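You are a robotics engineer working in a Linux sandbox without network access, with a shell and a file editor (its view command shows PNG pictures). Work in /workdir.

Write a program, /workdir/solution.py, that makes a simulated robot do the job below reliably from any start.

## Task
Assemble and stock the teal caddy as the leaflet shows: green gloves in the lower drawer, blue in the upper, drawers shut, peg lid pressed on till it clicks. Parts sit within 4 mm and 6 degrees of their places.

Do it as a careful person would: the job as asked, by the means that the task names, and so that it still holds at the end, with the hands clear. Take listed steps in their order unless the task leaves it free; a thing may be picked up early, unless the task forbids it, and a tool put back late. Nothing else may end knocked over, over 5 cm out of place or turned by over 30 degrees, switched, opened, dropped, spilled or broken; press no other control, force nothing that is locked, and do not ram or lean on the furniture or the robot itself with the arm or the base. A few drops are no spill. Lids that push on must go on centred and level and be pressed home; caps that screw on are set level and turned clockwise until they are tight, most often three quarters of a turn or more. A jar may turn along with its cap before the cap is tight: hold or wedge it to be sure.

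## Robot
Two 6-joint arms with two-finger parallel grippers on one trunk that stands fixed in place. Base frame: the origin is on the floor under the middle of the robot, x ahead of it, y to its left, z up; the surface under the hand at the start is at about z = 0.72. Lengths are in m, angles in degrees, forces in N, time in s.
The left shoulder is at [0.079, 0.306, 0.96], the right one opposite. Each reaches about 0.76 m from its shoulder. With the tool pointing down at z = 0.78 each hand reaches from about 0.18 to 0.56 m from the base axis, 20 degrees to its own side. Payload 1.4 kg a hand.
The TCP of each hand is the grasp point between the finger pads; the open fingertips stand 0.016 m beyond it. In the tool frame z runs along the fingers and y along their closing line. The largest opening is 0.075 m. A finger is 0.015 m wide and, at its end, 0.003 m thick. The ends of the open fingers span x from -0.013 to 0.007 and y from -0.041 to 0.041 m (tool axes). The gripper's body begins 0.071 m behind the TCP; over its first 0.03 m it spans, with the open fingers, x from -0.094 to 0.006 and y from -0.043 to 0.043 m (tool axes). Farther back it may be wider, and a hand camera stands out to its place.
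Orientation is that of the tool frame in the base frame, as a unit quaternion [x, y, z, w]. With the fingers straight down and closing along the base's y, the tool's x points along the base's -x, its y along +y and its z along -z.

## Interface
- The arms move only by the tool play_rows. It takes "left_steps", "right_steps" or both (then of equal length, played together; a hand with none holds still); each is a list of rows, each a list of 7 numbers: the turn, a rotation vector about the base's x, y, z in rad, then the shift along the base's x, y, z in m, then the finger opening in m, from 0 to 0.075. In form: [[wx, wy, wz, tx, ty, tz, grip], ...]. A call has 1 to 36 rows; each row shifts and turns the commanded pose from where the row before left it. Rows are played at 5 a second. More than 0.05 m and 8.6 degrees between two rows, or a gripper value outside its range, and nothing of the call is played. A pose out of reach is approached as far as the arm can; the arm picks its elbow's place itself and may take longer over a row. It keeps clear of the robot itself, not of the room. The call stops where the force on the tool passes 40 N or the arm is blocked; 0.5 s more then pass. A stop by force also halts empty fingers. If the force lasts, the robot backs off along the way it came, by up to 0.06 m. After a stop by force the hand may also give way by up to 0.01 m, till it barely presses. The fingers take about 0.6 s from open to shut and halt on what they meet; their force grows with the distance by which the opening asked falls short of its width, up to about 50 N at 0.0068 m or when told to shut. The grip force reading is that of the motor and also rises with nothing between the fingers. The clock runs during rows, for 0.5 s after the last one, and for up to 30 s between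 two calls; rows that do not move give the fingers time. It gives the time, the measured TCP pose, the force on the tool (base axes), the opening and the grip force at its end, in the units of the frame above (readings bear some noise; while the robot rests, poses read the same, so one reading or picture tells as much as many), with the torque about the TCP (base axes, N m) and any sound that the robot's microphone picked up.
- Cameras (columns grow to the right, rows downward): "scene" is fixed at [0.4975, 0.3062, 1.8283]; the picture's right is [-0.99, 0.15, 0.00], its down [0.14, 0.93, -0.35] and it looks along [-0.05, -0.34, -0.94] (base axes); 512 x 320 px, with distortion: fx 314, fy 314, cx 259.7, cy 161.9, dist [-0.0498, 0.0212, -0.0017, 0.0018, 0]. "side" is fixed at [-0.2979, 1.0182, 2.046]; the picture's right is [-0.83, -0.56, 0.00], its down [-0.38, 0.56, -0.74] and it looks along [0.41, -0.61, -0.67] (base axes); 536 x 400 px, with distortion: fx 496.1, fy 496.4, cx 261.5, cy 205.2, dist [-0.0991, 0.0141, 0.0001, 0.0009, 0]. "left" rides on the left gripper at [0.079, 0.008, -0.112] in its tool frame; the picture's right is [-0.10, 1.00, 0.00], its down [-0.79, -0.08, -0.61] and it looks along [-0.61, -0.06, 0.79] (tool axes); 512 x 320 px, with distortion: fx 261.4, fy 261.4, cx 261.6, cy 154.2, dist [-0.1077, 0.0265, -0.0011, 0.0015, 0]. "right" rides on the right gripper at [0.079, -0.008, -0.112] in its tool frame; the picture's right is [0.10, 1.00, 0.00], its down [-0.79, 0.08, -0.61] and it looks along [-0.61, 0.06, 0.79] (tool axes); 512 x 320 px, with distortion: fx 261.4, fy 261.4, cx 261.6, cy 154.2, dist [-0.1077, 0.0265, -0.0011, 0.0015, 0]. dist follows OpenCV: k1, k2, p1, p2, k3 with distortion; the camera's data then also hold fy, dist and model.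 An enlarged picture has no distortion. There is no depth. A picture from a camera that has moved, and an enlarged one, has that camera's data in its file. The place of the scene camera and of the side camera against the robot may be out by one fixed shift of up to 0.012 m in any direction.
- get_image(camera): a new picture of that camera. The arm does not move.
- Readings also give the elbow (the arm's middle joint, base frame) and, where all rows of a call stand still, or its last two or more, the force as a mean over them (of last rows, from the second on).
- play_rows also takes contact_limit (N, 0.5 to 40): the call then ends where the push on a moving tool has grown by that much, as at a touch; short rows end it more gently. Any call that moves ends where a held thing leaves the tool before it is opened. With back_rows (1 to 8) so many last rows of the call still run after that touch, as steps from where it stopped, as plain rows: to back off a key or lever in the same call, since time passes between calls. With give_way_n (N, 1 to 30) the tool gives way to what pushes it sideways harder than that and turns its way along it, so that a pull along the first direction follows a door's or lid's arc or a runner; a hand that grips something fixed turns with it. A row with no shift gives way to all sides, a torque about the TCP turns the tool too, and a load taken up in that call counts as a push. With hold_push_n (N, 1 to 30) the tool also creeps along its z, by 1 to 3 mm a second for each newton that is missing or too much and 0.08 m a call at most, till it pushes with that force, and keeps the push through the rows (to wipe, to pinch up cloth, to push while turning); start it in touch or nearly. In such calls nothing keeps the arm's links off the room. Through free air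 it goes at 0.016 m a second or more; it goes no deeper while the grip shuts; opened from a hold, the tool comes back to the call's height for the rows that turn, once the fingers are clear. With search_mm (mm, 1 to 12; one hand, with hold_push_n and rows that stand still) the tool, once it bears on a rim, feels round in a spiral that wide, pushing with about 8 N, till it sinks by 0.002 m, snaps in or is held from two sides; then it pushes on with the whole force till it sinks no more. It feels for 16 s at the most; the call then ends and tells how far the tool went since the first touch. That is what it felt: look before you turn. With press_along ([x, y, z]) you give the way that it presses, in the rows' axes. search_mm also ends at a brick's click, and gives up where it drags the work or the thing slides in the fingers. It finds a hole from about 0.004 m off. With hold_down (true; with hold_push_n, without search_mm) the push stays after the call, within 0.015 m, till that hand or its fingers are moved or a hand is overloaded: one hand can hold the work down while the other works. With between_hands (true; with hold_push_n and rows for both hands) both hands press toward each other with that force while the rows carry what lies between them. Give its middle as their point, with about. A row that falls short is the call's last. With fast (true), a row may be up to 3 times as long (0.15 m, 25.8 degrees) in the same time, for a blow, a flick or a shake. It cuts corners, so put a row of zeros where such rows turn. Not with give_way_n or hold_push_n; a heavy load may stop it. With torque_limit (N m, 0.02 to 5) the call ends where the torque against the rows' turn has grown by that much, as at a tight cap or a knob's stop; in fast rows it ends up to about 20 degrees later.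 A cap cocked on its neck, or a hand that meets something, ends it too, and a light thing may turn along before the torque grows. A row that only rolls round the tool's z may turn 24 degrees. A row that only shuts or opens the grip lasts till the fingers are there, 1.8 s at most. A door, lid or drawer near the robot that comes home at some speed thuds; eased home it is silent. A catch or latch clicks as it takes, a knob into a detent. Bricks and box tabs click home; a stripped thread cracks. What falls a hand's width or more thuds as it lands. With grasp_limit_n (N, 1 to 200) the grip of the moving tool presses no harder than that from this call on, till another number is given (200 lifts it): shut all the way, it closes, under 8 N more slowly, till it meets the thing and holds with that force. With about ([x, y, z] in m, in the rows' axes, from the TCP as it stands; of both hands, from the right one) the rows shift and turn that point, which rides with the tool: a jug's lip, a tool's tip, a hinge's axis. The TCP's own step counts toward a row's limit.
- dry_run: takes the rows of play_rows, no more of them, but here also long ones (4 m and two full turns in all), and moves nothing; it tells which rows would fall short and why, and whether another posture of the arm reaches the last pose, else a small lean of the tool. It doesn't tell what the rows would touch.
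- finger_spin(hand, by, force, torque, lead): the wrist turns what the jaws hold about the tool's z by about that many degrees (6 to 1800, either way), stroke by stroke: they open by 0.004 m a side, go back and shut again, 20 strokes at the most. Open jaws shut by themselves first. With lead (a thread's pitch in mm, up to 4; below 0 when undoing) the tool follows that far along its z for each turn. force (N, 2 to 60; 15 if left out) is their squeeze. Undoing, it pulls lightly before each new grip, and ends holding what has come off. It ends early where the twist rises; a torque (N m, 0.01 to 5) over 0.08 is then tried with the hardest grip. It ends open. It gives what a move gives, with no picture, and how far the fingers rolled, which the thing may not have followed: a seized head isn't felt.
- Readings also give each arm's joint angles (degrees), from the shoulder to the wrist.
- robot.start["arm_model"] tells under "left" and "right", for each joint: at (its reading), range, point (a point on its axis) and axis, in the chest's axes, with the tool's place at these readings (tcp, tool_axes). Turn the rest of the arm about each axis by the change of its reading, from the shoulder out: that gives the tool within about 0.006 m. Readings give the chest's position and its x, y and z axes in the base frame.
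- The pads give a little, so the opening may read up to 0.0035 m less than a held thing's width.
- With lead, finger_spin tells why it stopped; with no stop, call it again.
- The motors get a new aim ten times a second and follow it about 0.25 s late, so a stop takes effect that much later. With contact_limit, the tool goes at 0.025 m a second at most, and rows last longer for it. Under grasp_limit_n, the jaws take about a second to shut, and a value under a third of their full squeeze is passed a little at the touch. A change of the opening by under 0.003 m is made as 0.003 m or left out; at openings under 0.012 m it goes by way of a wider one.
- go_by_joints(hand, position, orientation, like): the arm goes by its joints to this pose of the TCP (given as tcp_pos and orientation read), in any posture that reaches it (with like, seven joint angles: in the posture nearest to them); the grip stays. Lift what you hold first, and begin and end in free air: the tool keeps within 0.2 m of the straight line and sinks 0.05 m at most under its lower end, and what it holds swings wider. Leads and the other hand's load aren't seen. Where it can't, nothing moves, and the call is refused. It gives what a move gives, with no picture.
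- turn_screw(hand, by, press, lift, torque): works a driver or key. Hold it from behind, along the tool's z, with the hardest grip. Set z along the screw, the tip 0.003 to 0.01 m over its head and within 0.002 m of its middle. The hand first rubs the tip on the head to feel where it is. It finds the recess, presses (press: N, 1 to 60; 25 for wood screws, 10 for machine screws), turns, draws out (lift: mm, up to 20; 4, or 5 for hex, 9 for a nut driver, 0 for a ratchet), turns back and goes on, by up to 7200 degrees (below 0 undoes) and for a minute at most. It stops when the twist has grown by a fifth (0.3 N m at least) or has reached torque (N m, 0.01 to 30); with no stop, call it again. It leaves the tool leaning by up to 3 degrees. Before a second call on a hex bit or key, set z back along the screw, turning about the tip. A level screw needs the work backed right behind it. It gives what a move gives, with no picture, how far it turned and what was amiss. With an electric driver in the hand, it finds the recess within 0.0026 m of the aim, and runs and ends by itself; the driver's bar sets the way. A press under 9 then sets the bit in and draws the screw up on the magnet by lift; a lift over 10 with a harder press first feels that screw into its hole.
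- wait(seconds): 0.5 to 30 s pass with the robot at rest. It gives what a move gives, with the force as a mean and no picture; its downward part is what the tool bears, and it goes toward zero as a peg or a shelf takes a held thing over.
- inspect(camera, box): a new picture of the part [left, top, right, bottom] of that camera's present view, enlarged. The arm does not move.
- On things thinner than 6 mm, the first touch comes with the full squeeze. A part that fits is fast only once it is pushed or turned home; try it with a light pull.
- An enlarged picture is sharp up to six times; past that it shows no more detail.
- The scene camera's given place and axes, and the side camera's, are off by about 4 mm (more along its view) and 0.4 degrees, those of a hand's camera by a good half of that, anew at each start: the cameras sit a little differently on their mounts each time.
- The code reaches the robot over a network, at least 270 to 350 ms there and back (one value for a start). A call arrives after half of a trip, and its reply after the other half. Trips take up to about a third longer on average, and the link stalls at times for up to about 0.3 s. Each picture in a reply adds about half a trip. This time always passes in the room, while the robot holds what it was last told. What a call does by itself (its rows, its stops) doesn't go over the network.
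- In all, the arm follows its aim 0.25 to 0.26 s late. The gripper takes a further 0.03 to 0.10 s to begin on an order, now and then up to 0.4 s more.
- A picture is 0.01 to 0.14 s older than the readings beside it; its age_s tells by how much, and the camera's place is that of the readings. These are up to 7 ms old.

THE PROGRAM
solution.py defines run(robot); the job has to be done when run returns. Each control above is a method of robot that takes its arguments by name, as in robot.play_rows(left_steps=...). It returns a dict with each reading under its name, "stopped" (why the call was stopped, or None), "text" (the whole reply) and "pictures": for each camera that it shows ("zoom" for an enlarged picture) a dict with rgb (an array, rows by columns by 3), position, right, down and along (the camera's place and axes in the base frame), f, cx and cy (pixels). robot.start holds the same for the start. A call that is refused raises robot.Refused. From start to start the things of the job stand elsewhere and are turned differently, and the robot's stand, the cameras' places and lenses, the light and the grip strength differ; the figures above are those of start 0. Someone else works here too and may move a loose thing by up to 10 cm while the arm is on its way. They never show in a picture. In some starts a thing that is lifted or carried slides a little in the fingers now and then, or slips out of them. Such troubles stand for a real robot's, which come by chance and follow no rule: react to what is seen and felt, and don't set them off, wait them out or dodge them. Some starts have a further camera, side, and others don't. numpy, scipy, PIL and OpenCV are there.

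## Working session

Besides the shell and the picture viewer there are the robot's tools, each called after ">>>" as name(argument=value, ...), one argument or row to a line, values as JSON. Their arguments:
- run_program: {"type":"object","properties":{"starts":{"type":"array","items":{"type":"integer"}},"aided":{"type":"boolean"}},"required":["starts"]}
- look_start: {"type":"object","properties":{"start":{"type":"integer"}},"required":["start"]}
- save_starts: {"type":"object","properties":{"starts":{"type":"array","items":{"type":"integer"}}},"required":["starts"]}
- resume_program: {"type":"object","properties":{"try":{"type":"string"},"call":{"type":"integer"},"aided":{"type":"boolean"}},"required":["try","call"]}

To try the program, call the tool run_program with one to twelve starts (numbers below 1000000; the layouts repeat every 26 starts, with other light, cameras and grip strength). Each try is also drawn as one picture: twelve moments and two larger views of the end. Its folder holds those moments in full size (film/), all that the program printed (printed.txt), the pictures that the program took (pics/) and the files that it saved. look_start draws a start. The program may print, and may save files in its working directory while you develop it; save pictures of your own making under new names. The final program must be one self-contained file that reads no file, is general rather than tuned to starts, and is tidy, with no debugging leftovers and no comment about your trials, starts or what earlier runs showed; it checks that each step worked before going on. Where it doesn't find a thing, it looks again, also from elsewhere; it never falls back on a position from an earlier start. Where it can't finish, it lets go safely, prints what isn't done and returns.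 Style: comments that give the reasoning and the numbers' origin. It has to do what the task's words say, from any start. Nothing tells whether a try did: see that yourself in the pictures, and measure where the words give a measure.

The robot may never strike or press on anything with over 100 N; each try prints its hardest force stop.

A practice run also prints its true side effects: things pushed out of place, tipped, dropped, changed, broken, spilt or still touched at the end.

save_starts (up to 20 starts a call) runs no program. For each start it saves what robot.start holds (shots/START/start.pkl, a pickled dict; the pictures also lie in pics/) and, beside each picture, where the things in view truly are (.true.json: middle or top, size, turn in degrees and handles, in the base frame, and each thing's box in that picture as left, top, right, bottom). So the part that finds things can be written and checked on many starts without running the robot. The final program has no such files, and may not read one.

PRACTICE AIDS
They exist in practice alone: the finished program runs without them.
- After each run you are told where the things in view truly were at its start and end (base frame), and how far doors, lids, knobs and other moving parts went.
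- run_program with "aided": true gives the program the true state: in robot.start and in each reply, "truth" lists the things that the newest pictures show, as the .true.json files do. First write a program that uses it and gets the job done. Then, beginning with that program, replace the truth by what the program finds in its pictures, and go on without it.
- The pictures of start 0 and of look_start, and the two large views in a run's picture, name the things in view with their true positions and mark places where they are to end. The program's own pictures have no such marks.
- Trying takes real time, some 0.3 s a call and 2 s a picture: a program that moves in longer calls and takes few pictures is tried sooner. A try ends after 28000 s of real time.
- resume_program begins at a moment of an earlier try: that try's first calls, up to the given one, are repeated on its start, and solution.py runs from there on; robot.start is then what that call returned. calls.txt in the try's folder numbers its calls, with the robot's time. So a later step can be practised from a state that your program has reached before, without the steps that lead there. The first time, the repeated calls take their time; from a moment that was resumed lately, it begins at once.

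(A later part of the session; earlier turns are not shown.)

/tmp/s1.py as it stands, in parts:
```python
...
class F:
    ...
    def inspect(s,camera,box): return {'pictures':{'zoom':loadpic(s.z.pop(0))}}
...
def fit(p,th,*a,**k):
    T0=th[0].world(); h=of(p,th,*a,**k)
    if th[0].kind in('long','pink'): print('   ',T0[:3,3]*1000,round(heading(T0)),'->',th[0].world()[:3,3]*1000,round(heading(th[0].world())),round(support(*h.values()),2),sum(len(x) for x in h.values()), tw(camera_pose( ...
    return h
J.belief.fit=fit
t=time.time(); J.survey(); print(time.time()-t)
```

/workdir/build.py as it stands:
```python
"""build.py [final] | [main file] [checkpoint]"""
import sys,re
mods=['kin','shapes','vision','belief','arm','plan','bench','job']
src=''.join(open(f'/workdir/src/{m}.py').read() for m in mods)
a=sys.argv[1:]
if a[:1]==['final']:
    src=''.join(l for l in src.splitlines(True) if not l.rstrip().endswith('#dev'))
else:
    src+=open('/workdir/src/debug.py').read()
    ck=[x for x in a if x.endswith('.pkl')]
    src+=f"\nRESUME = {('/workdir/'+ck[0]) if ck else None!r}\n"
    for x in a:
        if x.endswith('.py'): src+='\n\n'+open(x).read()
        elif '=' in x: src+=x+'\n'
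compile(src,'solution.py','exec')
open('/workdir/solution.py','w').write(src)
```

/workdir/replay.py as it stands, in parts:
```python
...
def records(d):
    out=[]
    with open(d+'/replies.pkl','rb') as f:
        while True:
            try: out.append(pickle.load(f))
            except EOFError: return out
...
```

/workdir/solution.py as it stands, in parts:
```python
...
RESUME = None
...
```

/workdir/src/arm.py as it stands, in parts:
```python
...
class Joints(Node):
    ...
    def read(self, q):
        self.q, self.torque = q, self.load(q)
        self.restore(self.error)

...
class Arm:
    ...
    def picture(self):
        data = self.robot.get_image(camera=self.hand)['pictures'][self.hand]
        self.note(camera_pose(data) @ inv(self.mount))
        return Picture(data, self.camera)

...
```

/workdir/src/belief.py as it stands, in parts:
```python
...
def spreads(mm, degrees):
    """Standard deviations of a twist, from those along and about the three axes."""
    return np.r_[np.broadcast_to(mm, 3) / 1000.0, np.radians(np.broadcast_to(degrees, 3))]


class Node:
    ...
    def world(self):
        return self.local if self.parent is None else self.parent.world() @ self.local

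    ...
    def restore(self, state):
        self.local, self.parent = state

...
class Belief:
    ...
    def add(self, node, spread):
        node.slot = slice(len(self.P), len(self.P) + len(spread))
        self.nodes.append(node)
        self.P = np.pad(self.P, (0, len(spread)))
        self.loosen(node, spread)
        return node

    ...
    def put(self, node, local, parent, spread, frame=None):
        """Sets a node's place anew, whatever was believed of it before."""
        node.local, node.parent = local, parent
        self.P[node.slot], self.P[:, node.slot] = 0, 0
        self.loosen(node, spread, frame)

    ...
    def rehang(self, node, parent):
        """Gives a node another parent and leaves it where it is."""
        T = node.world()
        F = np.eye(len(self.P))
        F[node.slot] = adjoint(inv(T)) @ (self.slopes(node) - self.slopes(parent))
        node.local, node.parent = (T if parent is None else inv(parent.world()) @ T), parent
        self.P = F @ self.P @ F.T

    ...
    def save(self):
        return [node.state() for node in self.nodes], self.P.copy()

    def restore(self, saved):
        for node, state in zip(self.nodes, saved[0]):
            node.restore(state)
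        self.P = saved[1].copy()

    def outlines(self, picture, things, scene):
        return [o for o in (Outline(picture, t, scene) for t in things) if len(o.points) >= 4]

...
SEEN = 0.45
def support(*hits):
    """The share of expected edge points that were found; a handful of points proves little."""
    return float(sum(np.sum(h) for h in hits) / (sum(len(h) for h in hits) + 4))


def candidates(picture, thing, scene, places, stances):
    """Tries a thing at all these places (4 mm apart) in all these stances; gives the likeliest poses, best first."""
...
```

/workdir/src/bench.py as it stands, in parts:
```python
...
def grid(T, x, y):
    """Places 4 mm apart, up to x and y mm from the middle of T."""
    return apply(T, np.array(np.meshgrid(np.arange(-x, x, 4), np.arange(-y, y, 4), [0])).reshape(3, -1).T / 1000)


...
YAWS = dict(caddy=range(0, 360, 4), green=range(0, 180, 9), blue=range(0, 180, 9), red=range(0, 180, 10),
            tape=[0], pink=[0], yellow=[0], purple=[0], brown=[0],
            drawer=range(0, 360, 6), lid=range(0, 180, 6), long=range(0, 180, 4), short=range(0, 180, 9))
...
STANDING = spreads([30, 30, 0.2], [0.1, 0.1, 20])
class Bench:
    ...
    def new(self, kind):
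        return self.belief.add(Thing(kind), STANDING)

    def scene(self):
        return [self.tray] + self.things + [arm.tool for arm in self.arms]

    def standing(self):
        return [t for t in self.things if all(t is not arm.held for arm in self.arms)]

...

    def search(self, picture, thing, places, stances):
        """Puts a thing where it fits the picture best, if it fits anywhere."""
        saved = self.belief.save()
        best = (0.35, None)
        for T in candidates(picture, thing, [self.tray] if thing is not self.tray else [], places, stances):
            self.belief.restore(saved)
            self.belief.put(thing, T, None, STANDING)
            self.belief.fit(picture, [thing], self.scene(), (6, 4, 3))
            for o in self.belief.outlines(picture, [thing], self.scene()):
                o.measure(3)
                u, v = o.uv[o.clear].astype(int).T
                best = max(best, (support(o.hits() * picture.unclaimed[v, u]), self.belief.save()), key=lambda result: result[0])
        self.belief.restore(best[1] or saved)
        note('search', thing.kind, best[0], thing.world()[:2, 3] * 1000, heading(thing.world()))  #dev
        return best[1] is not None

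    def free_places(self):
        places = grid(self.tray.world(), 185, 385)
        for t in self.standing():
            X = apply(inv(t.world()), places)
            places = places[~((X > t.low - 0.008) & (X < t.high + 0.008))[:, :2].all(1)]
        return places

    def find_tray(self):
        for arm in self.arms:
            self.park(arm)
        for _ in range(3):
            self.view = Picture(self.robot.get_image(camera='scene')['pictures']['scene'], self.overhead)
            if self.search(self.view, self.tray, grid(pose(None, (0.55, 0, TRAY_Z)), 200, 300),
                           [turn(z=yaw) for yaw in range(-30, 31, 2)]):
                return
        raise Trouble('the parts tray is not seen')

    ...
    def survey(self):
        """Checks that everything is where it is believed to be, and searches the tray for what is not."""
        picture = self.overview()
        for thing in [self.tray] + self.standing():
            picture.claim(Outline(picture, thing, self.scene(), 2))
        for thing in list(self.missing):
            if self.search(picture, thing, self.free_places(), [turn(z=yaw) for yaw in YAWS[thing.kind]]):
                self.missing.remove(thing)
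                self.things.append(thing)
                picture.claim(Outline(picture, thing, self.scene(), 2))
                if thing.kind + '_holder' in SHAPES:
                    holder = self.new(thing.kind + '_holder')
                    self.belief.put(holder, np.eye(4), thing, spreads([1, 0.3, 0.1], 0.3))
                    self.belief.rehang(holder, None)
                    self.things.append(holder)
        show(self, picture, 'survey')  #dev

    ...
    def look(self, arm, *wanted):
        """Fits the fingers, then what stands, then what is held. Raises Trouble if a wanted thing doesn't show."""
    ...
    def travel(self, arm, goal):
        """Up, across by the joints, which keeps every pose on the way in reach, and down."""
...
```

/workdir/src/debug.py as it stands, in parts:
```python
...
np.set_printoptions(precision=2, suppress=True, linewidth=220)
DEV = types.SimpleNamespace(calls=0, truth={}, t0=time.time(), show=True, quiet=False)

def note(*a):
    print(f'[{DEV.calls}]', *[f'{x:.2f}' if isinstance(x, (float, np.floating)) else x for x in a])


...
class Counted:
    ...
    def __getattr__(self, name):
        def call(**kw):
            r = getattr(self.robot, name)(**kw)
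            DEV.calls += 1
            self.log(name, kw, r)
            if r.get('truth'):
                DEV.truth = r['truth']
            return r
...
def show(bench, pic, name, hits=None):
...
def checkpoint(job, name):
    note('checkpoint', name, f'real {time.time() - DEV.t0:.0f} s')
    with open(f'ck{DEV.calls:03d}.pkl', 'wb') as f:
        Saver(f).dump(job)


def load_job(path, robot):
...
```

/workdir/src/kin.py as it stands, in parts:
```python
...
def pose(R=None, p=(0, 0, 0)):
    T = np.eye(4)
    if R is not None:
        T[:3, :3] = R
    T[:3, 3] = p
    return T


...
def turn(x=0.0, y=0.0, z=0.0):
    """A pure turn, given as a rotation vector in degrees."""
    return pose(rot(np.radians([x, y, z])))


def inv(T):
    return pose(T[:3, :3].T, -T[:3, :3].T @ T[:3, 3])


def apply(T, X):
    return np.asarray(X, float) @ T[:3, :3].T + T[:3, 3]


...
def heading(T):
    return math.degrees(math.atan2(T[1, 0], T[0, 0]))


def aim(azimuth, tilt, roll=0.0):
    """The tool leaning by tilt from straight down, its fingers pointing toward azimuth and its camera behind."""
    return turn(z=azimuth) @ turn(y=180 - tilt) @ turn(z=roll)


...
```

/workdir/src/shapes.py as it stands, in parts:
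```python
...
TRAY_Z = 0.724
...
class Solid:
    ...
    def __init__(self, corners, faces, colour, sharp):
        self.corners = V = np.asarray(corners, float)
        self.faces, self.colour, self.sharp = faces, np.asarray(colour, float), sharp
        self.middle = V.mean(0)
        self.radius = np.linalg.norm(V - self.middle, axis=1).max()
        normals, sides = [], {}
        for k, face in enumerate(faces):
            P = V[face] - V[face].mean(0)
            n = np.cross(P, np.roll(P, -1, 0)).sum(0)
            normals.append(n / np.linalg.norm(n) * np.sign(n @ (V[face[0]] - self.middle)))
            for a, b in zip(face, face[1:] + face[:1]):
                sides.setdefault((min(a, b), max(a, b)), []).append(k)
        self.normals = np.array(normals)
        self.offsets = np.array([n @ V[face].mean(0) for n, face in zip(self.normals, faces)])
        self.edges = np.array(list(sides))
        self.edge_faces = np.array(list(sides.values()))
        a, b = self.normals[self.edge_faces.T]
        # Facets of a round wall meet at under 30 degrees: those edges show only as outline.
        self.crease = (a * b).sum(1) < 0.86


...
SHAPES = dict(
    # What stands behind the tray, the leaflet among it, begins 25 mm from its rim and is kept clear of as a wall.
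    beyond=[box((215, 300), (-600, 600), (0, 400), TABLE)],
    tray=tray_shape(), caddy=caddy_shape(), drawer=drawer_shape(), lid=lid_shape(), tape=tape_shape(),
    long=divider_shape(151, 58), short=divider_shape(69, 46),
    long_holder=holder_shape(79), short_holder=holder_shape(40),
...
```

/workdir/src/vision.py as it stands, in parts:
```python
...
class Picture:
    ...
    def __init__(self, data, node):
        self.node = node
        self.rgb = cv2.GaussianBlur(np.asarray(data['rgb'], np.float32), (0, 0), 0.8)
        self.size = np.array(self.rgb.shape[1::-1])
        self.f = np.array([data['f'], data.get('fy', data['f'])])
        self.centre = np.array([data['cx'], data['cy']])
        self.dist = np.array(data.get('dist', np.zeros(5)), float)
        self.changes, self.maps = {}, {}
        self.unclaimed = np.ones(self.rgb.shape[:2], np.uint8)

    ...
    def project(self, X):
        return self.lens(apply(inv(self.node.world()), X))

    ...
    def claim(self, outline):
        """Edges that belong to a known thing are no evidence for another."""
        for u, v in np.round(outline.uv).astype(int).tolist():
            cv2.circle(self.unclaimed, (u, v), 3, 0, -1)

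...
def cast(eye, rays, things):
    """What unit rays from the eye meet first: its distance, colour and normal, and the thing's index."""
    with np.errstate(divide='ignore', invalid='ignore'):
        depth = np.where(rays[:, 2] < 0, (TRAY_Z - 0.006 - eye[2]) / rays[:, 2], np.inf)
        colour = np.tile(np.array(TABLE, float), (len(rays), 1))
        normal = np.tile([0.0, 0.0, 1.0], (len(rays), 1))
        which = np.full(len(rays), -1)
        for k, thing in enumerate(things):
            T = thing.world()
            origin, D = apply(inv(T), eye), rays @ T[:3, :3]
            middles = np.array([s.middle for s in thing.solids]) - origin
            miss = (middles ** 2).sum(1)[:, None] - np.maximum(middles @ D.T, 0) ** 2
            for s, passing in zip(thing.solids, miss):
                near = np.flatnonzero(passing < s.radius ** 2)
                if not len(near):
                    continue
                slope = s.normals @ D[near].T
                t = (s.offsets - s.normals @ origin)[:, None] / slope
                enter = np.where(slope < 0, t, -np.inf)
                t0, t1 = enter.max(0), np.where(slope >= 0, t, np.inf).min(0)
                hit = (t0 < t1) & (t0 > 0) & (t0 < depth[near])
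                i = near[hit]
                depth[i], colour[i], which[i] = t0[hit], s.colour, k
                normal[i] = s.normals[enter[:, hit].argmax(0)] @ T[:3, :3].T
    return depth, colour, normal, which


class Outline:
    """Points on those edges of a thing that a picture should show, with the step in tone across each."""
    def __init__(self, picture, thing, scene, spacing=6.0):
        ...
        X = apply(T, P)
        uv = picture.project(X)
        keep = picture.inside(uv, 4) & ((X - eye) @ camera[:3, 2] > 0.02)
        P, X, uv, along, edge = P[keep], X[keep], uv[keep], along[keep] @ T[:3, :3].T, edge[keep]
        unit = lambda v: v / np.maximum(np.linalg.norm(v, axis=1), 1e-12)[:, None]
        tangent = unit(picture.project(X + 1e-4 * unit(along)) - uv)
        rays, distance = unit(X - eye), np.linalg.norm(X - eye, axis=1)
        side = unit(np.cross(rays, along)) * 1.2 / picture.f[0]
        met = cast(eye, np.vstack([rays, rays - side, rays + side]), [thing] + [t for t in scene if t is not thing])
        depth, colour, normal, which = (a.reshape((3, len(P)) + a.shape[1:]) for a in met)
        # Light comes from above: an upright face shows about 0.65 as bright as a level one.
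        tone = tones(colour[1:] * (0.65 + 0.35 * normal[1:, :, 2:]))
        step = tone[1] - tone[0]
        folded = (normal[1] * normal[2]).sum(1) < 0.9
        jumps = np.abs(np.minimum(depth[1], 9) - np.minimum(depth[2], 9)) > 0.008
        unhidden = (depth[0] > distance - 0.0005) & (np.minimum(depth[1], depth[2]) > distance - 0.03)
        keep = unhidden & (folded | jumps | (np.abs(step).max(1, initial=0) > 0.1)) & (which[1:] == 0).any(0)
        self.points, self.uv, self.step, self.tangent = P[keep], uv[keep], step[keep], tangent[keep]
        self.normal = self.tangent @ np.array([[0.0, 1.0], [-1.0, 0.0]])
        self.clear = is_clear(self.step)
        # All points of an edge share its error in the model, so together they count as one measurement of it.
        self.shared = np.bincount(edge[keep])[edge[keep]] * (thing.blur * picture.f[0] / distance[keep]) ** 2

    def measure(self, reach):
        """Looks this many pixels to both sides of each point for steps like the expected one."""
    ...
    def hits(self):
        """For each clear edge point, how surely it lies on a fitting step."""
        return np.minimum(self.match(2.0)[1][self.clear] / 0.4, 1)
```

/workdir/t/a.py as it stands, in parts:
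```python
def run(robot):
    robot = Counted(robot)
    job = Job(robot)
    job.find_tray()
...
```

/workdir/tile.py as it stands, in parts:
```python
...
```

```bash
cd /workdir && python3 - <<'EOF'
s=open('src/vision.py').read()
s=s.replace('''        met = cast(eye, np.vstack([rays, rays - side, rays + side]), [thing] + [t for t in scene if t is not thing])
''','''        rays = np.array([rays, rays - side, rays + side])
        met = cast(eye, rays.reshape(-1, 3), [thing] + [t for t in scene if t is not thing])
''')
s=s.replace('''        jumps = np.abs(np.minimum(depth[1], 9) - np.minimum(depth[2], 9)) > 0.008
''','''        depth = np.minimum(depth, 9)
        jumps = np.abs(depth[1] - depth[2]) > 0.008
        # Inside corners lie in soft shadow, so a step in brightness alone can't be counted on there.
        hollow = ~jumps & (((depth[1, :, None] * rays[1] - depth[2, :, None] * rays[2]) * normal[2]).sum(1) > 1e-5)
        step[hollow, 0] = np.clip(step[hollow, 0], -0.2, 0.2)
''')
s=s.replace('''            middles = np.array([s.middle for s in thing.solids]) - origin
            miss = (middles ** 2).sum(1)[:, None] - np.maximum(middles @ D.T, 0) ** 2
            for s, passing in zip(thing.solids, miss):
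                near = np.flatnonzero(passing < s.radius ** 2)
                if not len(near):
                    continue
''','''            balls = np.array([s.ball for s in thing.solids])
            middles = balls[:, :3] - origin
            passing = np.maximum(middles @ D.T, 0) ** 2 > ((middles ** 2).sum(1) - balls[:, 3] ** 2)[:, None]
            for j in np.flatnonzero(passing.any(1)):
                s, near = thing.solids[j], np.flatnonzero(passing[j])
''')
open('src/vision.py','w').write(s)
s=open('src/shapes.py').read()
s=s.replace('''        self.middle = V.mean(0)
        self.radius = np.linalg.norm(V - self.middle, axis=1).max()
''','''        middle = V.mean(0)
        self.ball = np.r_[middle, np.linalg.norm(V - middle, axis=1).max()]
''').replace("V[face[0]] - self.middle","V[face[0]] - middle")
open('src/shapes.py','w').write(s)
s=open('src/bench.py').read()
a=s.index('    def search(self'); b=s.index('    def free_places')
s=s[:a]+'''    def sightings(self, picture, thing, places, stances):
        """Where a thing might stand: its pose, and the pixels of its edges with their hits. The belief stays as it is."""
        saved, found = self.belief.save(), []
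        for T in candidates(picture, thing, [self.tray] if thing is not self.tray else [], places, stances):
            self.belief.put(thing, T, None, STANDING)
            self.belief.fit(picture, [thing], self.scene(), (6, 4))
            for o in self.belief.outlines(picture, [thing], self.scene()):
                o.measure(3)
                found.append((thing.kind, thing.world(), tuple(o.uv[o.clear].astype(int).T[::-1]), o.hits()))
            self.belief.restore(saved)
        return found

    def adopt(self, picture, thing, T):
        self.belief.put(thing, T, None, STANDING)
        self.belief.fit(picture, [thing], self.scene(), (4, 3))
        picture.claim(Outline(picture, thing, self.scene(), 2))

'''+s[b:]
s=s.replace('''    def free_places(self):
        places = grid(self.tray.world(), 185, 385)
        for t in self.standing():
            X = apply(inv(t.world()), places)
            places = places[~((X > t.low - 0.008) & (X < t.high + 0.008))[:, :2].all(1)]
        return places
''','''    def vacant(self, places):
        """Those of the places on which nothing stands."""
        for t in self.standing():
            X = apply(inv(t.world()), places)
            places = places[~((X > t.low - 0.008) & (X < t.high + 0.008))[:, :2].all(1)]
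        return places
''')
s=s.replace('''            if self.search(self.view, self.tray, grid(pose(None, (0.55, 0, TRAY_Z)), 200, 300),
                           [turn(z=yaw) for yaw in range(-30, 31, 2)]):
                return
''','''            found = self.sightings(self.view, self.tray, grid(pose(None, (0.55, 0, TRAY_Z)), 200, 300),
                                   [turn(z=yaw) for yaw in range(-30, 31, 2)])
            score, T = max([(SEEN, None)] + [(support(hits), T) for _, T, _, hits in found], key=lambda pair: pair[0])
            if T is not None:
                return self.adopt(self.view, self.tray, T)
''')
a=s.index('        for thing in list(self.missing):'); b=s.index("        show(self, picture, 'survey')")
s=s[:a]+'''        # White things look alike, so the surest sighting of any kind is taken first, and doubtful ones last.
        for least in 0.7, 0.55, 0.4:
            places = self.vacant(grid(self.tray.world(), 185, 385))
            found = [s for thing in {t.kind: t for t in self.missing}.values()
                     for s in self.sightings(picture, thing, places, [turn(z=yaw) for yaw in YAWS[thing.kind]])]
            while found:
                score, k = max((support(hits * picture.unclaimed[pixels]), k) for k, (_, _, pixels, hits) in enumerate(found))
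                kind, T = found.pop(k)[:2]
                thing = next((t for t in self.missing if t.kind == kind), None)
                if score > least and thing and len(self.vacant(T[None, :3, 3])):
                    self.adopt(picture, thing, T)
                    note('found', kind, score, thing.world()[:2, 3] * 1000, heading(T))  #dev
                    self.missing.remove(thing)
                    self.things.append(thing)
                    if kind + '_holder' in SHAPES:
                        holder = self.new(kind + '_holder')
                        self.belief.put(holder, np.eye(4), thing, spreads([1, 0.3, 0.1], 0.3))
                        self.belief.rehang(holder, None)
                        self.things.append(holder)
'''+s[b:]
open('src/bench.py','w').write(s)
s=open('/tmp/s1.py').read()
s=s.replace("J.belief.fit=fit","")
open('/tmp/s1.py','w').write(s)
EOF
python3 build.py t/a.py; python3 /tmp/s1.py | cut -c1-150
```

```text
[0.23 0.07 1.8 ] 315.5 [0.2267, 0.0731, 1.7962]
[0] found long 0.87 [ 564.36 -210.61] 179.95
[0] found tape 0.87 [350.14 148.83] 2.11
[0] found green 0.87 [374.92 324.8 ] 178.66
[0] found blue 0.86 [374.87 229.64] 0.63
[0] found short 0.84 [ 399.72 -153.99] -0.04
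[0] found short 0.84 [ 400.19 -112.12] -0.04
[0] found short 0.84 [400.01 -70.  ] -0.23
[0] found brown 0.84 [ 339.32 -205.13] -4.59
[0] found pink 0.80 [ 424.76 -334.65] -0.11
[0] found purple 0.80 [ 339.73 -339.44] -3.25
[0] found yellow 0.79 [ 338.66 -269.14] -2.52
[0] found lid 0.79 [ 569.84 -309.31] 179.55
[0] found red 0.73 [ 424.1  -254.86] -179.40
[0] found drawer 0.68 [569.59 194.46] 0.08
[0] found caddy 0.63 [558.9  -15.98] -0.06
[0] found drawer 0.46 [569.2  321.86] 0.00
18.147477865219116
```

```bash
cd /workdir && python3 - <<'EOF'
s=open('src/vision.py').read()
s=s.replace("self.unclaimed = np.ones(self.rgb.shape[:2], np.uint8)","self.unclaimed = np.ones(self.rgb.shape[:2], np.float32)")
s=s.replace("are no evidence for another","are poor evidence for another").replace("cv2.circle(self.unclaimed, (u, v), 3, 0, -1)","cv2.circle(self.unclaimed, (u, v), 2, 0.4, -1)")
open('src/vision.py','w').write(s)
s=open('src/bench.py').read()
s=s.replace("for least in 0.7, 0.55, 0.4:","for least in 0.65, 0.55, 0.45:")
open('src/bench.py','w').write(s)
EOF
python3 build.py t/a.py; python3 /tmp/s1.py | cut -c1-150 | tail -6
```

```text
[0] found lid 0.79 [ 570.09 -309.33] 179.55
[0] found drawer 0.74 [570.2  194.58] 0.13
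[0] found red 0.73 [ 424.32 -254.9 ] -179.40
[0] found drawer 0.72 [569.68 321.85] 0.06
[0] found caddy 0.69 [559.18 -15.85] -0.01
14.502294540405273
```

>>> run_program(
  starts=[12],
  aided=true,
)

```text
start 12: the program ran to its end; ended at 111 s after 45 calls; force stops 0; side effects: org long is still touched; picture: runs/014_start12/film.png
truly, at the start (base frame, m): long divider middle [0.57, -0.21, 0.753], turned 0.0 degrees; short divider middle [0.405, -0.07, 0.747], turned -90.0 degrees; short divider middle [0.405, -0.112, 0.747], turned -90.0 degrees; short divider middle [0.405, -0.154, 0.747], turned -90.0 degrees; white drawer middle [0.565, 0.32, 0.746], turned -90.0 degrees; white drawer middle [0.565, 0.193, 0.746], turned -90.0 degrees; green glove bundle middle [0.38, 0.325, 0.734], turned -90.0 degrees; blue glove bundle middle [0.38, 0.23, 0.734], turned -90.0 degrees; plaster tape roll middle [0.355, 0.15, 0.736], turned -90.0 degrees; pink lotion bottle middle [0.43, -0.335, 0.78], turned -90.0 degrees; red dressing carton middle [0.43, -0.255, 0.764], turned -90.0 degrees; brown antiseptic bottle middle [0.345, -0.205, 0.763], turned -90.0 degrees; yellow cotton bud tub middle [0.345, -0.27, 0.764], turned -90.0 degrees; purple gauze roll middle [0.345, -0.34, 0.761], turned -90.0 degrees; peg lid middle [0.575, -0.31, 0.746], turned -90.0 degrees; grey parts tray middle [0.48, -0.005, 0.729], turned -90.0 degrees
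truly, at the end (base frame, m): long divider middle [0.568, -0.077, 0.818], turned 90.0 degrees; short divider middle [0.405, -0.07, 0.747], turned -90.0 degrees; short divider middle [0.405, -0.112, 0.747], turned -90.0 degrees; short divider middle [0.405, -0.154, 0.747], turned -90.0 degrees; white drawer middle [0.565, 0.32, 0.746], turned -90.0 degrees; white drawer middle [0.565, 0.193, 0.746], turned -90.0 degrees; green glove bundle middle [0.38, 0.325, 0.734], turned -90.0 degrees; blue glove bundle middle [0.38, 0.23, 0.734], turned -90.0 degrees; plaster tape roll middle [0.355, 0.15, 0.736], turned -90.0 degrees; pink lotion bottle middle [0.43, -0.335, 0.78], turned -90.0 degrees; red dressing carton middle [0.43, -0.255, 0.764], turned -90.0 degrees; brown antiseptic bottle middle [0.345, -0.205, 0.763], turned -90.0 degrees; yellow cotton bud tub middle [0.345, -0.27, 0.764], turned -90.0 degrees; purple gauze roll middle [0.345, -0.34, 0.761], turned -90.0 degrees; peg lid middle [0.575, -0.31, 0.746], turned -90.0 degrees; teal caddy middle [0.565, -0.017, 0.776], turned -90.0 degrees
]   r tcp [369.43 -99.08 914.17] lag [-0.12 -1.58  0.25] F [-1.0, -1.1, -0.1] op 75.00 
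[25]   r tcp [369.73 -97.78 913.67] lag [ 0.22 -0.39 -0.34] F [-1.4, -0.7, 0.8] op 75.00 
[26] look right hand:0.79/135 tape:0.83/48 pink:0.72/50 short:0.86/24 short_holder:0.31/14 short:0.87/26 short_holder:0.25/15 short:0.85/23 short_holder:0.45/13 brown:0.44/9 lid:0.74/40 yellow:0.77/16 drawer:0.73/29 red:0.92/58 drawer:0.87/40 caddy:0.76/216
[26] checkpoint calibrated real 125 s
[26] 0.85 1 [  50.     -0.     55.   -169.14    0.     61.56]
[27]   r tcp [ 517.51 -210.38  823.82] lag [-0.24 -0.36 -0.22] F [0.0, -0.7, -0.4] op 22.40 
[28]   r tcp [ 517.91 -209.98  823.31] lag [ 0.07  0.36 -0.68] F [-4.9, -0.1, 0.9] op 22.40 
[29] look right hand:0.73/194 long:0.86/35 long_holder:0.63/37 lid:0.78/125 caddy:0.91/213
[30]   r tcp [ 518.4  -209.43  802.01] lag [0.5  0.89 0.97] F [0.9, 0.1, 0.7] op 22.40 
[31] look right hand:0.73/194 long:0.83/32 long_holder:0.53/33 lid:0.77/93 red:0.70/61 caddy:0.89/230
[32]   r tcp [ 517.02 -210.29  778.18] lag [-1.02  0.01 -0.9 ] F [-0.4, 1.4, 0.7] op 22.40 
[33] look right hand:0.73/193 long:0.62/19 long_holder:0.62/19 red:0.57/99 caddy:0.92/174
[34]   r tcp [ 520.15 -211.08  780.03] lag [ 1.4  -0.86  1.01] F [3.1, 0.6, 0.0] op 22.40 
[35]   r tcp [ 518.04 -208.88  778.23] lag [-0.71  1.37 -0.77] F [2.9, -0.9, -1.8] op 22.40 
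[36]   r tcp [ 518.23 -211.36  778.25] lag [-0.52 -1.11 -0.75] F [-1.1, -0.1, -0.3] op 22.40 
[37]   r tcp [ 520.22 -209.83  780.17] lag [1.48 0.41 1.15] F [0.0, -0.8, 0.3] op 22.40 
[38]   r tcp [ 520.92 -209.42  780.68] lag [0.7 0.4 0.5] F [0.2, -0.2, -0.3] op 3.00 
[39]   r tcp [ 518.75 -209.05  803.  ] lag [-2.12  0.3  -2.74] F [0.2, -0.5, -1.2] op 3.00 
[40] look right hand:0.69/163 long:0.49/9 long_holder:0.30/34 lid:0.74/95 red:0.71/59 caddy:0.92/232
[40] in hand [ 2.08  0.07 -1.68  0.05 -0.04 -0.  ]
[41]   r tcp [ 518.98 -209.5   818.69] lag [0.85 0.06 0.32] F [2.0, 0.3, -1.4] op 3.00 
[42]   r tcp [ 560.36 -154.83  888.25] lag [ -2.05 -31.8  -24.02] F [-2.3, 0.0, -0.2] op 3.00 
[43]   r tcp [ 563.51 -124.32  909.46] lag [ 1.25 -1.2  -2.03] F [-4.0, -0.4, -0.3] op 3.00 
[44]   r tcp [ 567.31 -121.18  852.26] lag [4.2  1.9  0.67] F [-5.6, -1.2, -0.3] op 3.00 
[45] look right hand:0.68/163 long:0.83/43 tape:0.75/75 green:0.64/14 blue:0.82/33 short:0.84/21 short:0.86/24 caddy:0.73/181
[45] in hand [ 3.44  0.27 -3.09  0.11 -0.72 -0.15] off [ 7.55  3.83 66.65  0.59 -0.75  0.11]
[45] checkpoint above real 221 s
```

```bash
cd /workdir && python3 tile.py v/a.png 2 0.9 1 runs/014_start12/o0{29,33,40,45}*.jpg; python3 replay.py runs/014_start12 prof 2>&1 | grep -v "^\[" | cut -c1-130 | head -42
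```

```text
         4355007 function calls (4334205 primitive calls) in 17.513 seconds

   Ordered by: cumulative time
   List reduced from 449 to 32 due to restriction <32>

   ncalls  tottime  percall  cumtime  percall filename:lineno(function)
        1    0.001    0.001   17.517   17.517 /workdir/solution.py:1326(run)
       14    0.005    0.000   11.096    0.793 /workdir/solution.py:1049(sightings)
        1    0.002    0.002   10.948   10.948 /workdir/solution.py:1094(survey)
       14    3.217    0.230    9.418    0.673 /workdir/solution.py:652(candidates)
      105    0.162    0.002    4.290    0.041 /workdir/solution.py:597(fit)
     1065    0.520    0.000    3.653    0.003 /workdir/solution.py:423(__init__)
        9    0.002    0.000    3.537    0.393 /workdir/solution.py:1122(look)
       20    0.002    0.000    3.416    0.171 /workdir/solution.py:622(register)
        3    0.000    0.000    2.628    0.876 /workdir/solution.py:1151(use)
        1    0.000    0.000    2.628    2.628 /workdir/solution.py:1140(calibrate)
      306    0.002    0.000    2.515    0.008 /workdir/solution.py:583(outlines)
     1014    0.007    0.000    2.512    0.002 /workdir/solution.py:584(<genexpr>)
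     1065    1.419    0.001    2.175    0.002 /workdir/solution.py:394(cast)
    19757    0.317    0.000    2.159    0.000 /workdir/solution.py:376(edge_map)
    26069    1.887    0.000    2.009    0.000 /workdir/solution.py:350(lens)
        8    0.005    0.001    1.722    0.215 /workdir/solution.py:1168(travel)
      730    0.793    0.001    1.358    0.002 /workdir/solution.py:327(likeness)
        1    0.000    0.000    1.299    1.299 /workdir/solution.py:1190(pick)
        1    0.000    0.000    1.098    1.098 /workdir/solution.py:1073(find_tray)
   139989    1.068    0.000    1.068    0.000 {method 'reduce' of 'numpy.ufunc' objects}
       27    0.000    0.000    1.011    0.037 /workdir/solution.py:1184(go)
       24    0.001    0.000    1.007    0.042 /workdir/solution.py:830(move)
      977    0.021    0.000    0.874    0.001 /workdir/solution.py:571(nudge)
       24    0.009    0.000    0.629    0.026 /workdir/solution.py:800(follow)
    27349    0.023    0.000    0.623    0.000 {method 'sum' of 'numpy.ndarray' objects}
     3206    0.219    0.000    0.617    0.000 /workdir/solution.py:113(links)
    24816    0.019    0.000    0.583    0.000 {method 'clip' of 'numpy.ndarray' objects}
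```

View /workdir/v/a.png

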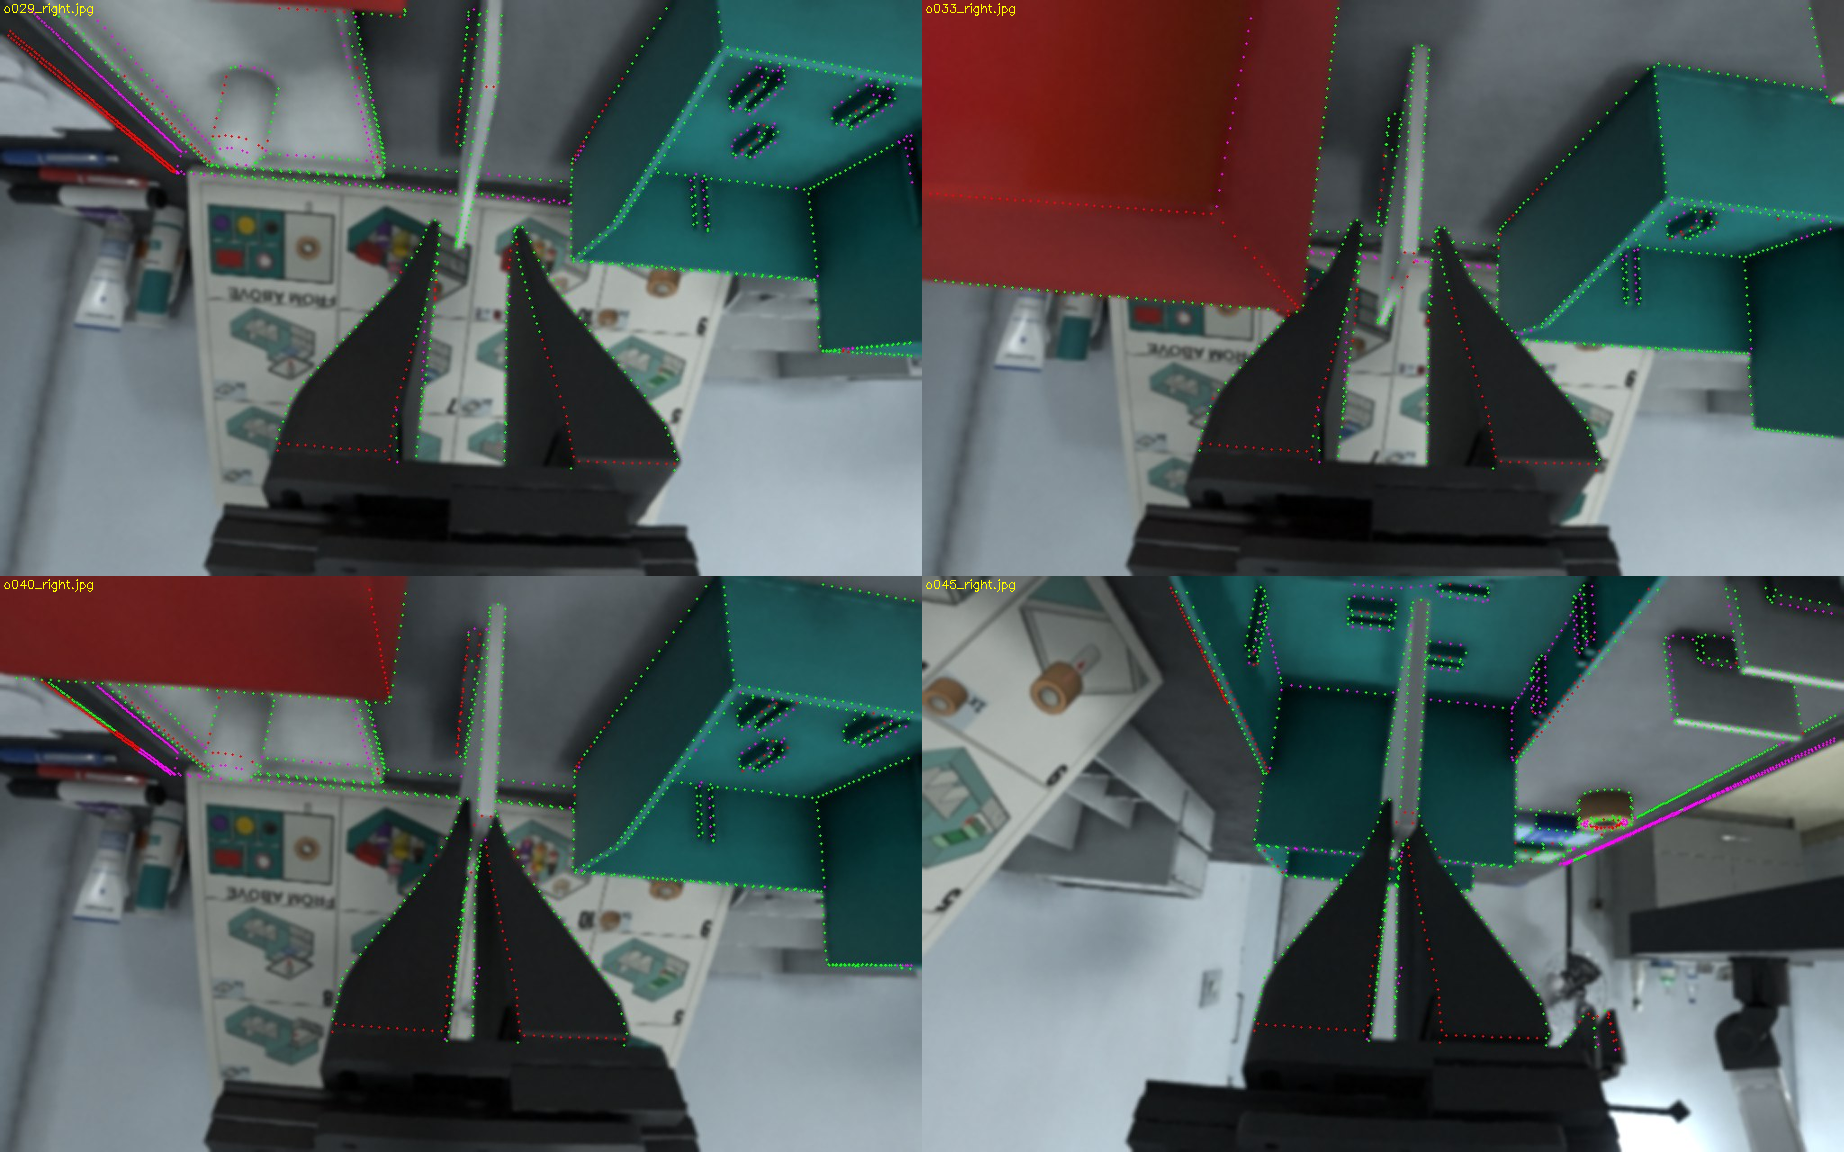

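```bash
cd /workdir && python3 - <<'EOF'
s=open('src/debug.py').read()
s=s.replace('''            r = getattr(self.robot, name)(**kw)
''','''            t = time.time()
            r = getattr(self.robot, name)(**kw)
            DEV.spent[name] = np.add(DEV.spent.get(name, 0), (1, time.time() - t, max(len(kw.get('left_steps', [])), len(kw.get('right_steps', [])))))
''').replace("truth={},","truth={}, spent={},")
s=s.replace("f'real {time.time() - DEV.t0:.0f} s')","f'real {time.time() - DEV.t0:.0f} s, cpu {time.process_time():.0f} s', DEV.spent)")
open('src/debug.py','w').write(s)
EOF
cat > t/b.py <<'EOF'
def run(robot):
    robot = Counted(robot)
    job = load_job(RESUME, robot)
    L, R = job.arms
    part = R.held
    note(robot.start.get('truth'))
    robot.inspect(camera='right', box=[110, 0, 410, 187])
    robot.inspect(camera='right', box=[190, 0, 340, 94])
    robot.inspect(camera='right', box=[190, 70, 340, 164])
    uv = job.view.project(part.world()[None, :3, 3])[0].astype(int)
    robot.inspect(camera='scene', box=[int(v) for v in (uv[0] - 50, uv[1] - 31, uv[0] + 50, uv[1] + 31)])
    for p, az, tilt in ((.33, .22, .95), -20, 10), ((.36, .1, .92), -35, 25):
        job.travel(L, pose(None, p) @ aim(az, tilt))
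        job.look(L)
    robot.inspect(camera='left', box=[130, 0, 390, 162])
    note(DEV.truth)
    checkpoint(job, 'x')
EOF
python3 build.py t/b.py runs/014_start12/ck045.pkl; ls -la runs/014_start12/*.pkl
```

```text
-rw-r--r-- 1 agent agent 993895 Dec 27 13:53 runs/014_start12/ck026.pkl
-rw-r--r-- 1 agent agent 994106 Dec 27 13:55 runs/014_start12/ck045.pkl
-rw-r--r-- 1 agent agent 187789 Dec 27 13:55 runs/014_start12/replies.pkl
```

>>> resume_program(
  try="014_start12",
  call=45,
  aided=true,
)

```text
start 12: the program ran to its end; ended at 133 s after 12 calls; force stops 0; side effects: org long is still touched; picture: runs/015_start12/film.png
truly, at the start (base frame, m): long divider middle [0.57, -0.21, 0.753], turned 0.0 degrees; short divider middle [0.405, -0.07, 0.747], turned -90.0 degrees; short divider middle [0.405, -0.112, 0.747], turned -90.0 degrees; short divider middle [0.405, -0.154, 0.747], turned -90.0 degrees; white drawer middle [0.565, 0.32, 0.746], turned -90.0 degrees; white drawer middle [0.565, 0.193, 0.746], turned -90.0 degrees; green glove bundle middle [0.38, 0.325, 0.734], turned -90.0 degrees; blue glove bundle middle [0.38, 0.23, 0.734], turned -90.0 degrees; plaster tape roll middle [0.355, 0.15, 0.736], turned -90.0 degrees; pink lotion bottle middle [0.43, -0.335, 0.78], turned -90.0 degrees; red dressing carton middle [0.43, -0.255, 0.764], turned -90.0 degrees; brown antiseptic bottle middle [0.345, -0.205, 0.763], turned -90.0 degrees; yellow cotton bud tub middle [0.345, -0.27, 0.764], turned -90.0 degrees; purple gauze roll middle [0.345, -0.34, 0.761], turned -90.0 degrees; peg lid middle [0.575, -0.31, 0.746], turned -90.0 degrees; grey parts tray middle [0.48, -0.005, 0.729], turned -90.0 degrees
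truly, at the end (base frame, m): long divider middle [0.569, -0.077, 0.819], turned 90.0 degrees; short divider middle [0.405, -0.07, 0.747], turned -90.0 degrees; short divider middle [0.405, -0.112, 0.747], turned -90.0 degrees; short divider middle [0.405, -0.154, 0.747], turned -90.0 degrees; white drawer middle [0.565, 0.32, 0.746], turned -90.0 degrees; white drawer middle [0.565, 0.193, 0.746], turned -90.0 degrees; green glove bundle middle [0.38, 0.325, 0.734], turned -90.0 degrees; blue glove bundle middle [0.38, 0.23, 0.734], turned -90.0 degrees; plaster tape roll middle [0.355, 0.15, 0.736], turned -90.0 degrees; pink lotion bottle middle [0.43, -0.335, 0.78], turned -90.0 degrees; red dressing carton middle [0.43, -0.255, 0.764], turned -90.0 degrees; brown antiseptic bottle middle [0.345, -0.205, 0.763], turned -90.0 degrees; yellow cotton bud tub middle [0.345, -0.27, 0.764], turned -90.0 degrees; purple gauze roll middle [0.345, -0.34, 0.761], turned -90.0 degrees; peg lid middle [0.575, -0.31, 0.746], turned -90.0 degrees; teal caddy middle [0.565, -0.017, 0.776], turned -90.0 degrees
ivider', 'centre': [0.569, -0.077, 0.819], 'size': [0.151, 0.004, 0.058], 'yaw': 90.0, 'tilt': 6, 'foot_top_z': [0.781, 0.856]}, {'name': 'short divider', 'centre': [0.405, -0.07, 0.747], 'size': [0.004, 0.069, 0.046], 'yaw': -90.0, 'tilt': 0, 'foot_top_z': [0.724, 0.77]}, {'name': 'short divider', 'centre': [0.405, -0.112, 0.747], 'size': [0.004, 0.069, 0.046], 'yaw': -90.0, 'tilt': 0, 'foot_top_z': [0.724, 0.77]}, {'name': 'short divider', 'centre': [0.405, -0.154, 0.747], 'size': [0.004, 0.069, 0.046], 'yaw': -90.0, 'tilt': 0, 'foot_top_z': [0.724, 0.77]}, {'name': 'white drawer', 'centre': [0.565, 0.32, 0.746], 'size': [0.095, 0.166, 0.044], 'yaw': -90.0, 'tilt': 0,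 'foot_top_z': [0.724, 0.768]}, {'name': 'white drawer', 'centre': [0.565, 0.193, 0.746], 'size': [0.095, 0.166, 0.044], 'yaw': -90.0, 'tilt': 0, 'foot_top_z': [0.724, 0.768]}, {'name': 'green glove bundle', 'centre': [0.38, 0.325, 0.734], 'size': [0.055, 0.11, 0.02], 'yaw': -90.0, 'tilt': 0, 'foot_top_z': [0.724, 0.744]}, {'name': 'blue glove bundle', 'centre': [0.38, 0.23, 0.734], 'size': [0.055, 0.11, 0.02], 'yaw': -90.0, 'tilt': 0, 'foot_top_z': [0.724, 0.744]}, {'name': 'plaster tape roll', 'centre': [0.355, 0.15, 0.736], 'size': [0.049, 0.049, 0.025], 'yaw': -90.0, 'tilt': 0, 'foot_top_z': [0.724, 0.749]}, {'name': 'pink lotion bottle', 'centre': [0.43, -0.335, 0.78], 'size': [0.038, 0.038, 0.112], 'yaw': -90.0, 'tilt': 0, 'foot_top_z': [0.724, 0.836]}, {'name': 'red dressing carton', 'centre': [0.43, -0.255, 0.764], 'size': [0.056, 0.036, 0.08], 'yaw': -90.0, 'tilt': 0, 'foot_top_z': [0.724, 0.804]}, {'name': 'brown antiseptic bottle', 'centre': [0.345, -0.205, 0.763], 'size': [0.029, 0.029, 0.078], 'yaw': -90.0, 'tilt': 0, 'foot_top_z': [0.724, 0.802]}, {'name': 'yellow cotton bud tub', 'centre': [0.345, -0.27, 0.764], 'size': [0.039, 0.039, 0.08], 'yaw': -90.0, 'tilt': 0, 'foot_top_z': [0.724, 0.804]}, {'name': 'purple gauze roll', 'centre': [0.345, -0.34, 0.761], 'size': [0.035, 0.035, 0.075], 'yaw': -90.0, 'tilt': 0, 'foot_top_z': [0.724, 0.799]}, {'name': 'peg lid', 'centre': [0.575, -0.31, 0.746], 'size': [0.105, 0.15, 0.045], 'yaw': -90.0, 'tilt': 0, 'foot_top_z': [0.724, 0.769]}, {'name': 'teal caddy', 'centre': [0.565, -0.017, 0.776], 'size': [0.26, 0.15, 0.105], 'yaw': -90.0, 'tilt': 0, 'foot_top_z': [0.724, 0.829]}]
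[57] checkpoint x real 234 s, cpu 4 s {'inspect': array([5.  , 8.94, 0.  ]), 'play_rows': array([ 5.  , 39.46, 57.  ]), 'get_image': array([2.  , 2.98, 0.  ])}
```

```bash
cd /workdir; stat -c '%y %n' runs/0{08,09,10}*/solution.py runs/0{08,09,10}*/printed.txt runs/0{08,09,10}*/ | sort -k4 | cut -c12-19,36-; for d in runs/0{08,09,10,11}*; do echo $d $(tail -1 $d/calls.txt); done; python3 - <<'EOF'
import sys; sys.argv=['x','.']
from replay import records
for n,name,kw,r in records('runs/014_start12'):
    if n>=33: print(n,name,r.get('clock'),[(t['centre'],t['tilt'],t['foot_top_z']) for t in r.get('truth',[]) if t['name']=='long divider'],r.get('right_grasp_force'))
EOF
python3 tile.py v/a.png 3 1.2 1.3 $(ls runs/015_start12/pics/*.png | tail -7)
```

```text
12:51:54 runs/008_start12/
12:51:47 runs/008_start12/printed.txt
12:51:41 runs/008_start12/solution.py
12:51:54 runs/008_start14/
12:51:47 runs/008_start14/printed.txt
12:51:41 runs/008_start14/solution.py
12:51:53 runs/008_start21/
12:51:46 runs/008_start21/printed.txt
12:51:40 runs/008_start21/solution.py
12:56:02 runs/009_start14/
12:55:49 runs/009_start14/printed.txt
12:52:39 runs/009_start14/solution.py
12:55:49 runs/009_start21/
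12:55:36 runs/009_start21/printed.txt
12:52:31 runs/009_start21/solution.py
13:18:26 runs/010_start0/
13:17:18 runs/010_start0/printed.txt
13:17:13 runs/010_start0/solution.py
13:18:47 runs/010_start10/
13:17:36 runs/010_start10/printed.txt
13:17:31 runs/010_start10/solution.py
13:17:42 runs/010_start19/
13:17:36 runs/010_start19/printed.txt
13:17:33 runs/010_start19/solution.py
13:17:22 runs/010_start2/
13:17:16 runs/010_start2/printed.txt
13:17:13 runs/010_start2/solution.py
13:18:27 runs/010_start3/
13:17:18 runs/010_start3/printed.txt
13:17:13 runs/010_start3/solution.py
13:17:23 runs/010_start7/
13:17:18 runs/010_start7/printed.txt
13:17:14 runs/010_start7/solution.py
runs/008_start12 3 5.2 s get_image
runs/008_start14 3 4.9 s get_image
runs/008_start21 3 5.3 s get_image
runs/009_start14 132 176.0 s get_image
runs/009_start21 132 174.9 s get_image
runs/010_start0 49 70.8 s play_rows
runs/010_start10 49 69.6 s play_rows
runs/010_start19 2 2.5 s get_image
runs/010_start2 2 2.4 s get_image
runs/010_start3 49 72.1 s play_rows
runs/010_start7 2 2.4 s get_image
runs/011_start12 77 189.4 s play_rows
33 get_image None [([0.57, -0.21, 0.753], 0, [0.724, 0.782])] None
34 play_rows 87.5 [([0.57, -0.21, 0.753], 0, [0.724, 0.782])] 0.0
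35 play_rows 88.5 [([0.57, -0.21, 0.753], 0, [0.724, 0.782])] 0.1
36 play_rows 89.5 [([0.57, -0.21, 0.753], 0, [0.724, 0.782])] 0.1
37 play_rows 90.5 [([0.57, -0.21, 0.753], 0, [0.724, 0.782])] 0.1
38 play_rows 91.9 [([0.57, -0.21, 0.753], 1, [0.724, 0.782])] 49.4
39 play_rows 94.6 [([0.567, -0.21, 0.774], 1, [0.744, 0.804])] 49.7
40 get_image None [([0.567, -0.21, 0.774], 1, [0.744, 0.804])] None
41 play_rows 96.8 [([0.568, -0.21, 0.79], 1, [0.76, 0.82])] 50.3
42 play_rows 104.8 [([0.578, -0.118, 0.849], 13, [0.804, 0.895])] 50.0
43 play_rows 108.8 [([0.565, -0.079, 0.876], 7, [0.838, 0.913])] 50.1
44 play_rows 110.8 [([0.568, -0.077, 0.818], 6, [0.781, 0.856])] 50.0
45 get_image None [([0.568, -0.077, 0.818], 6, [0.781, 0.856])] None
```

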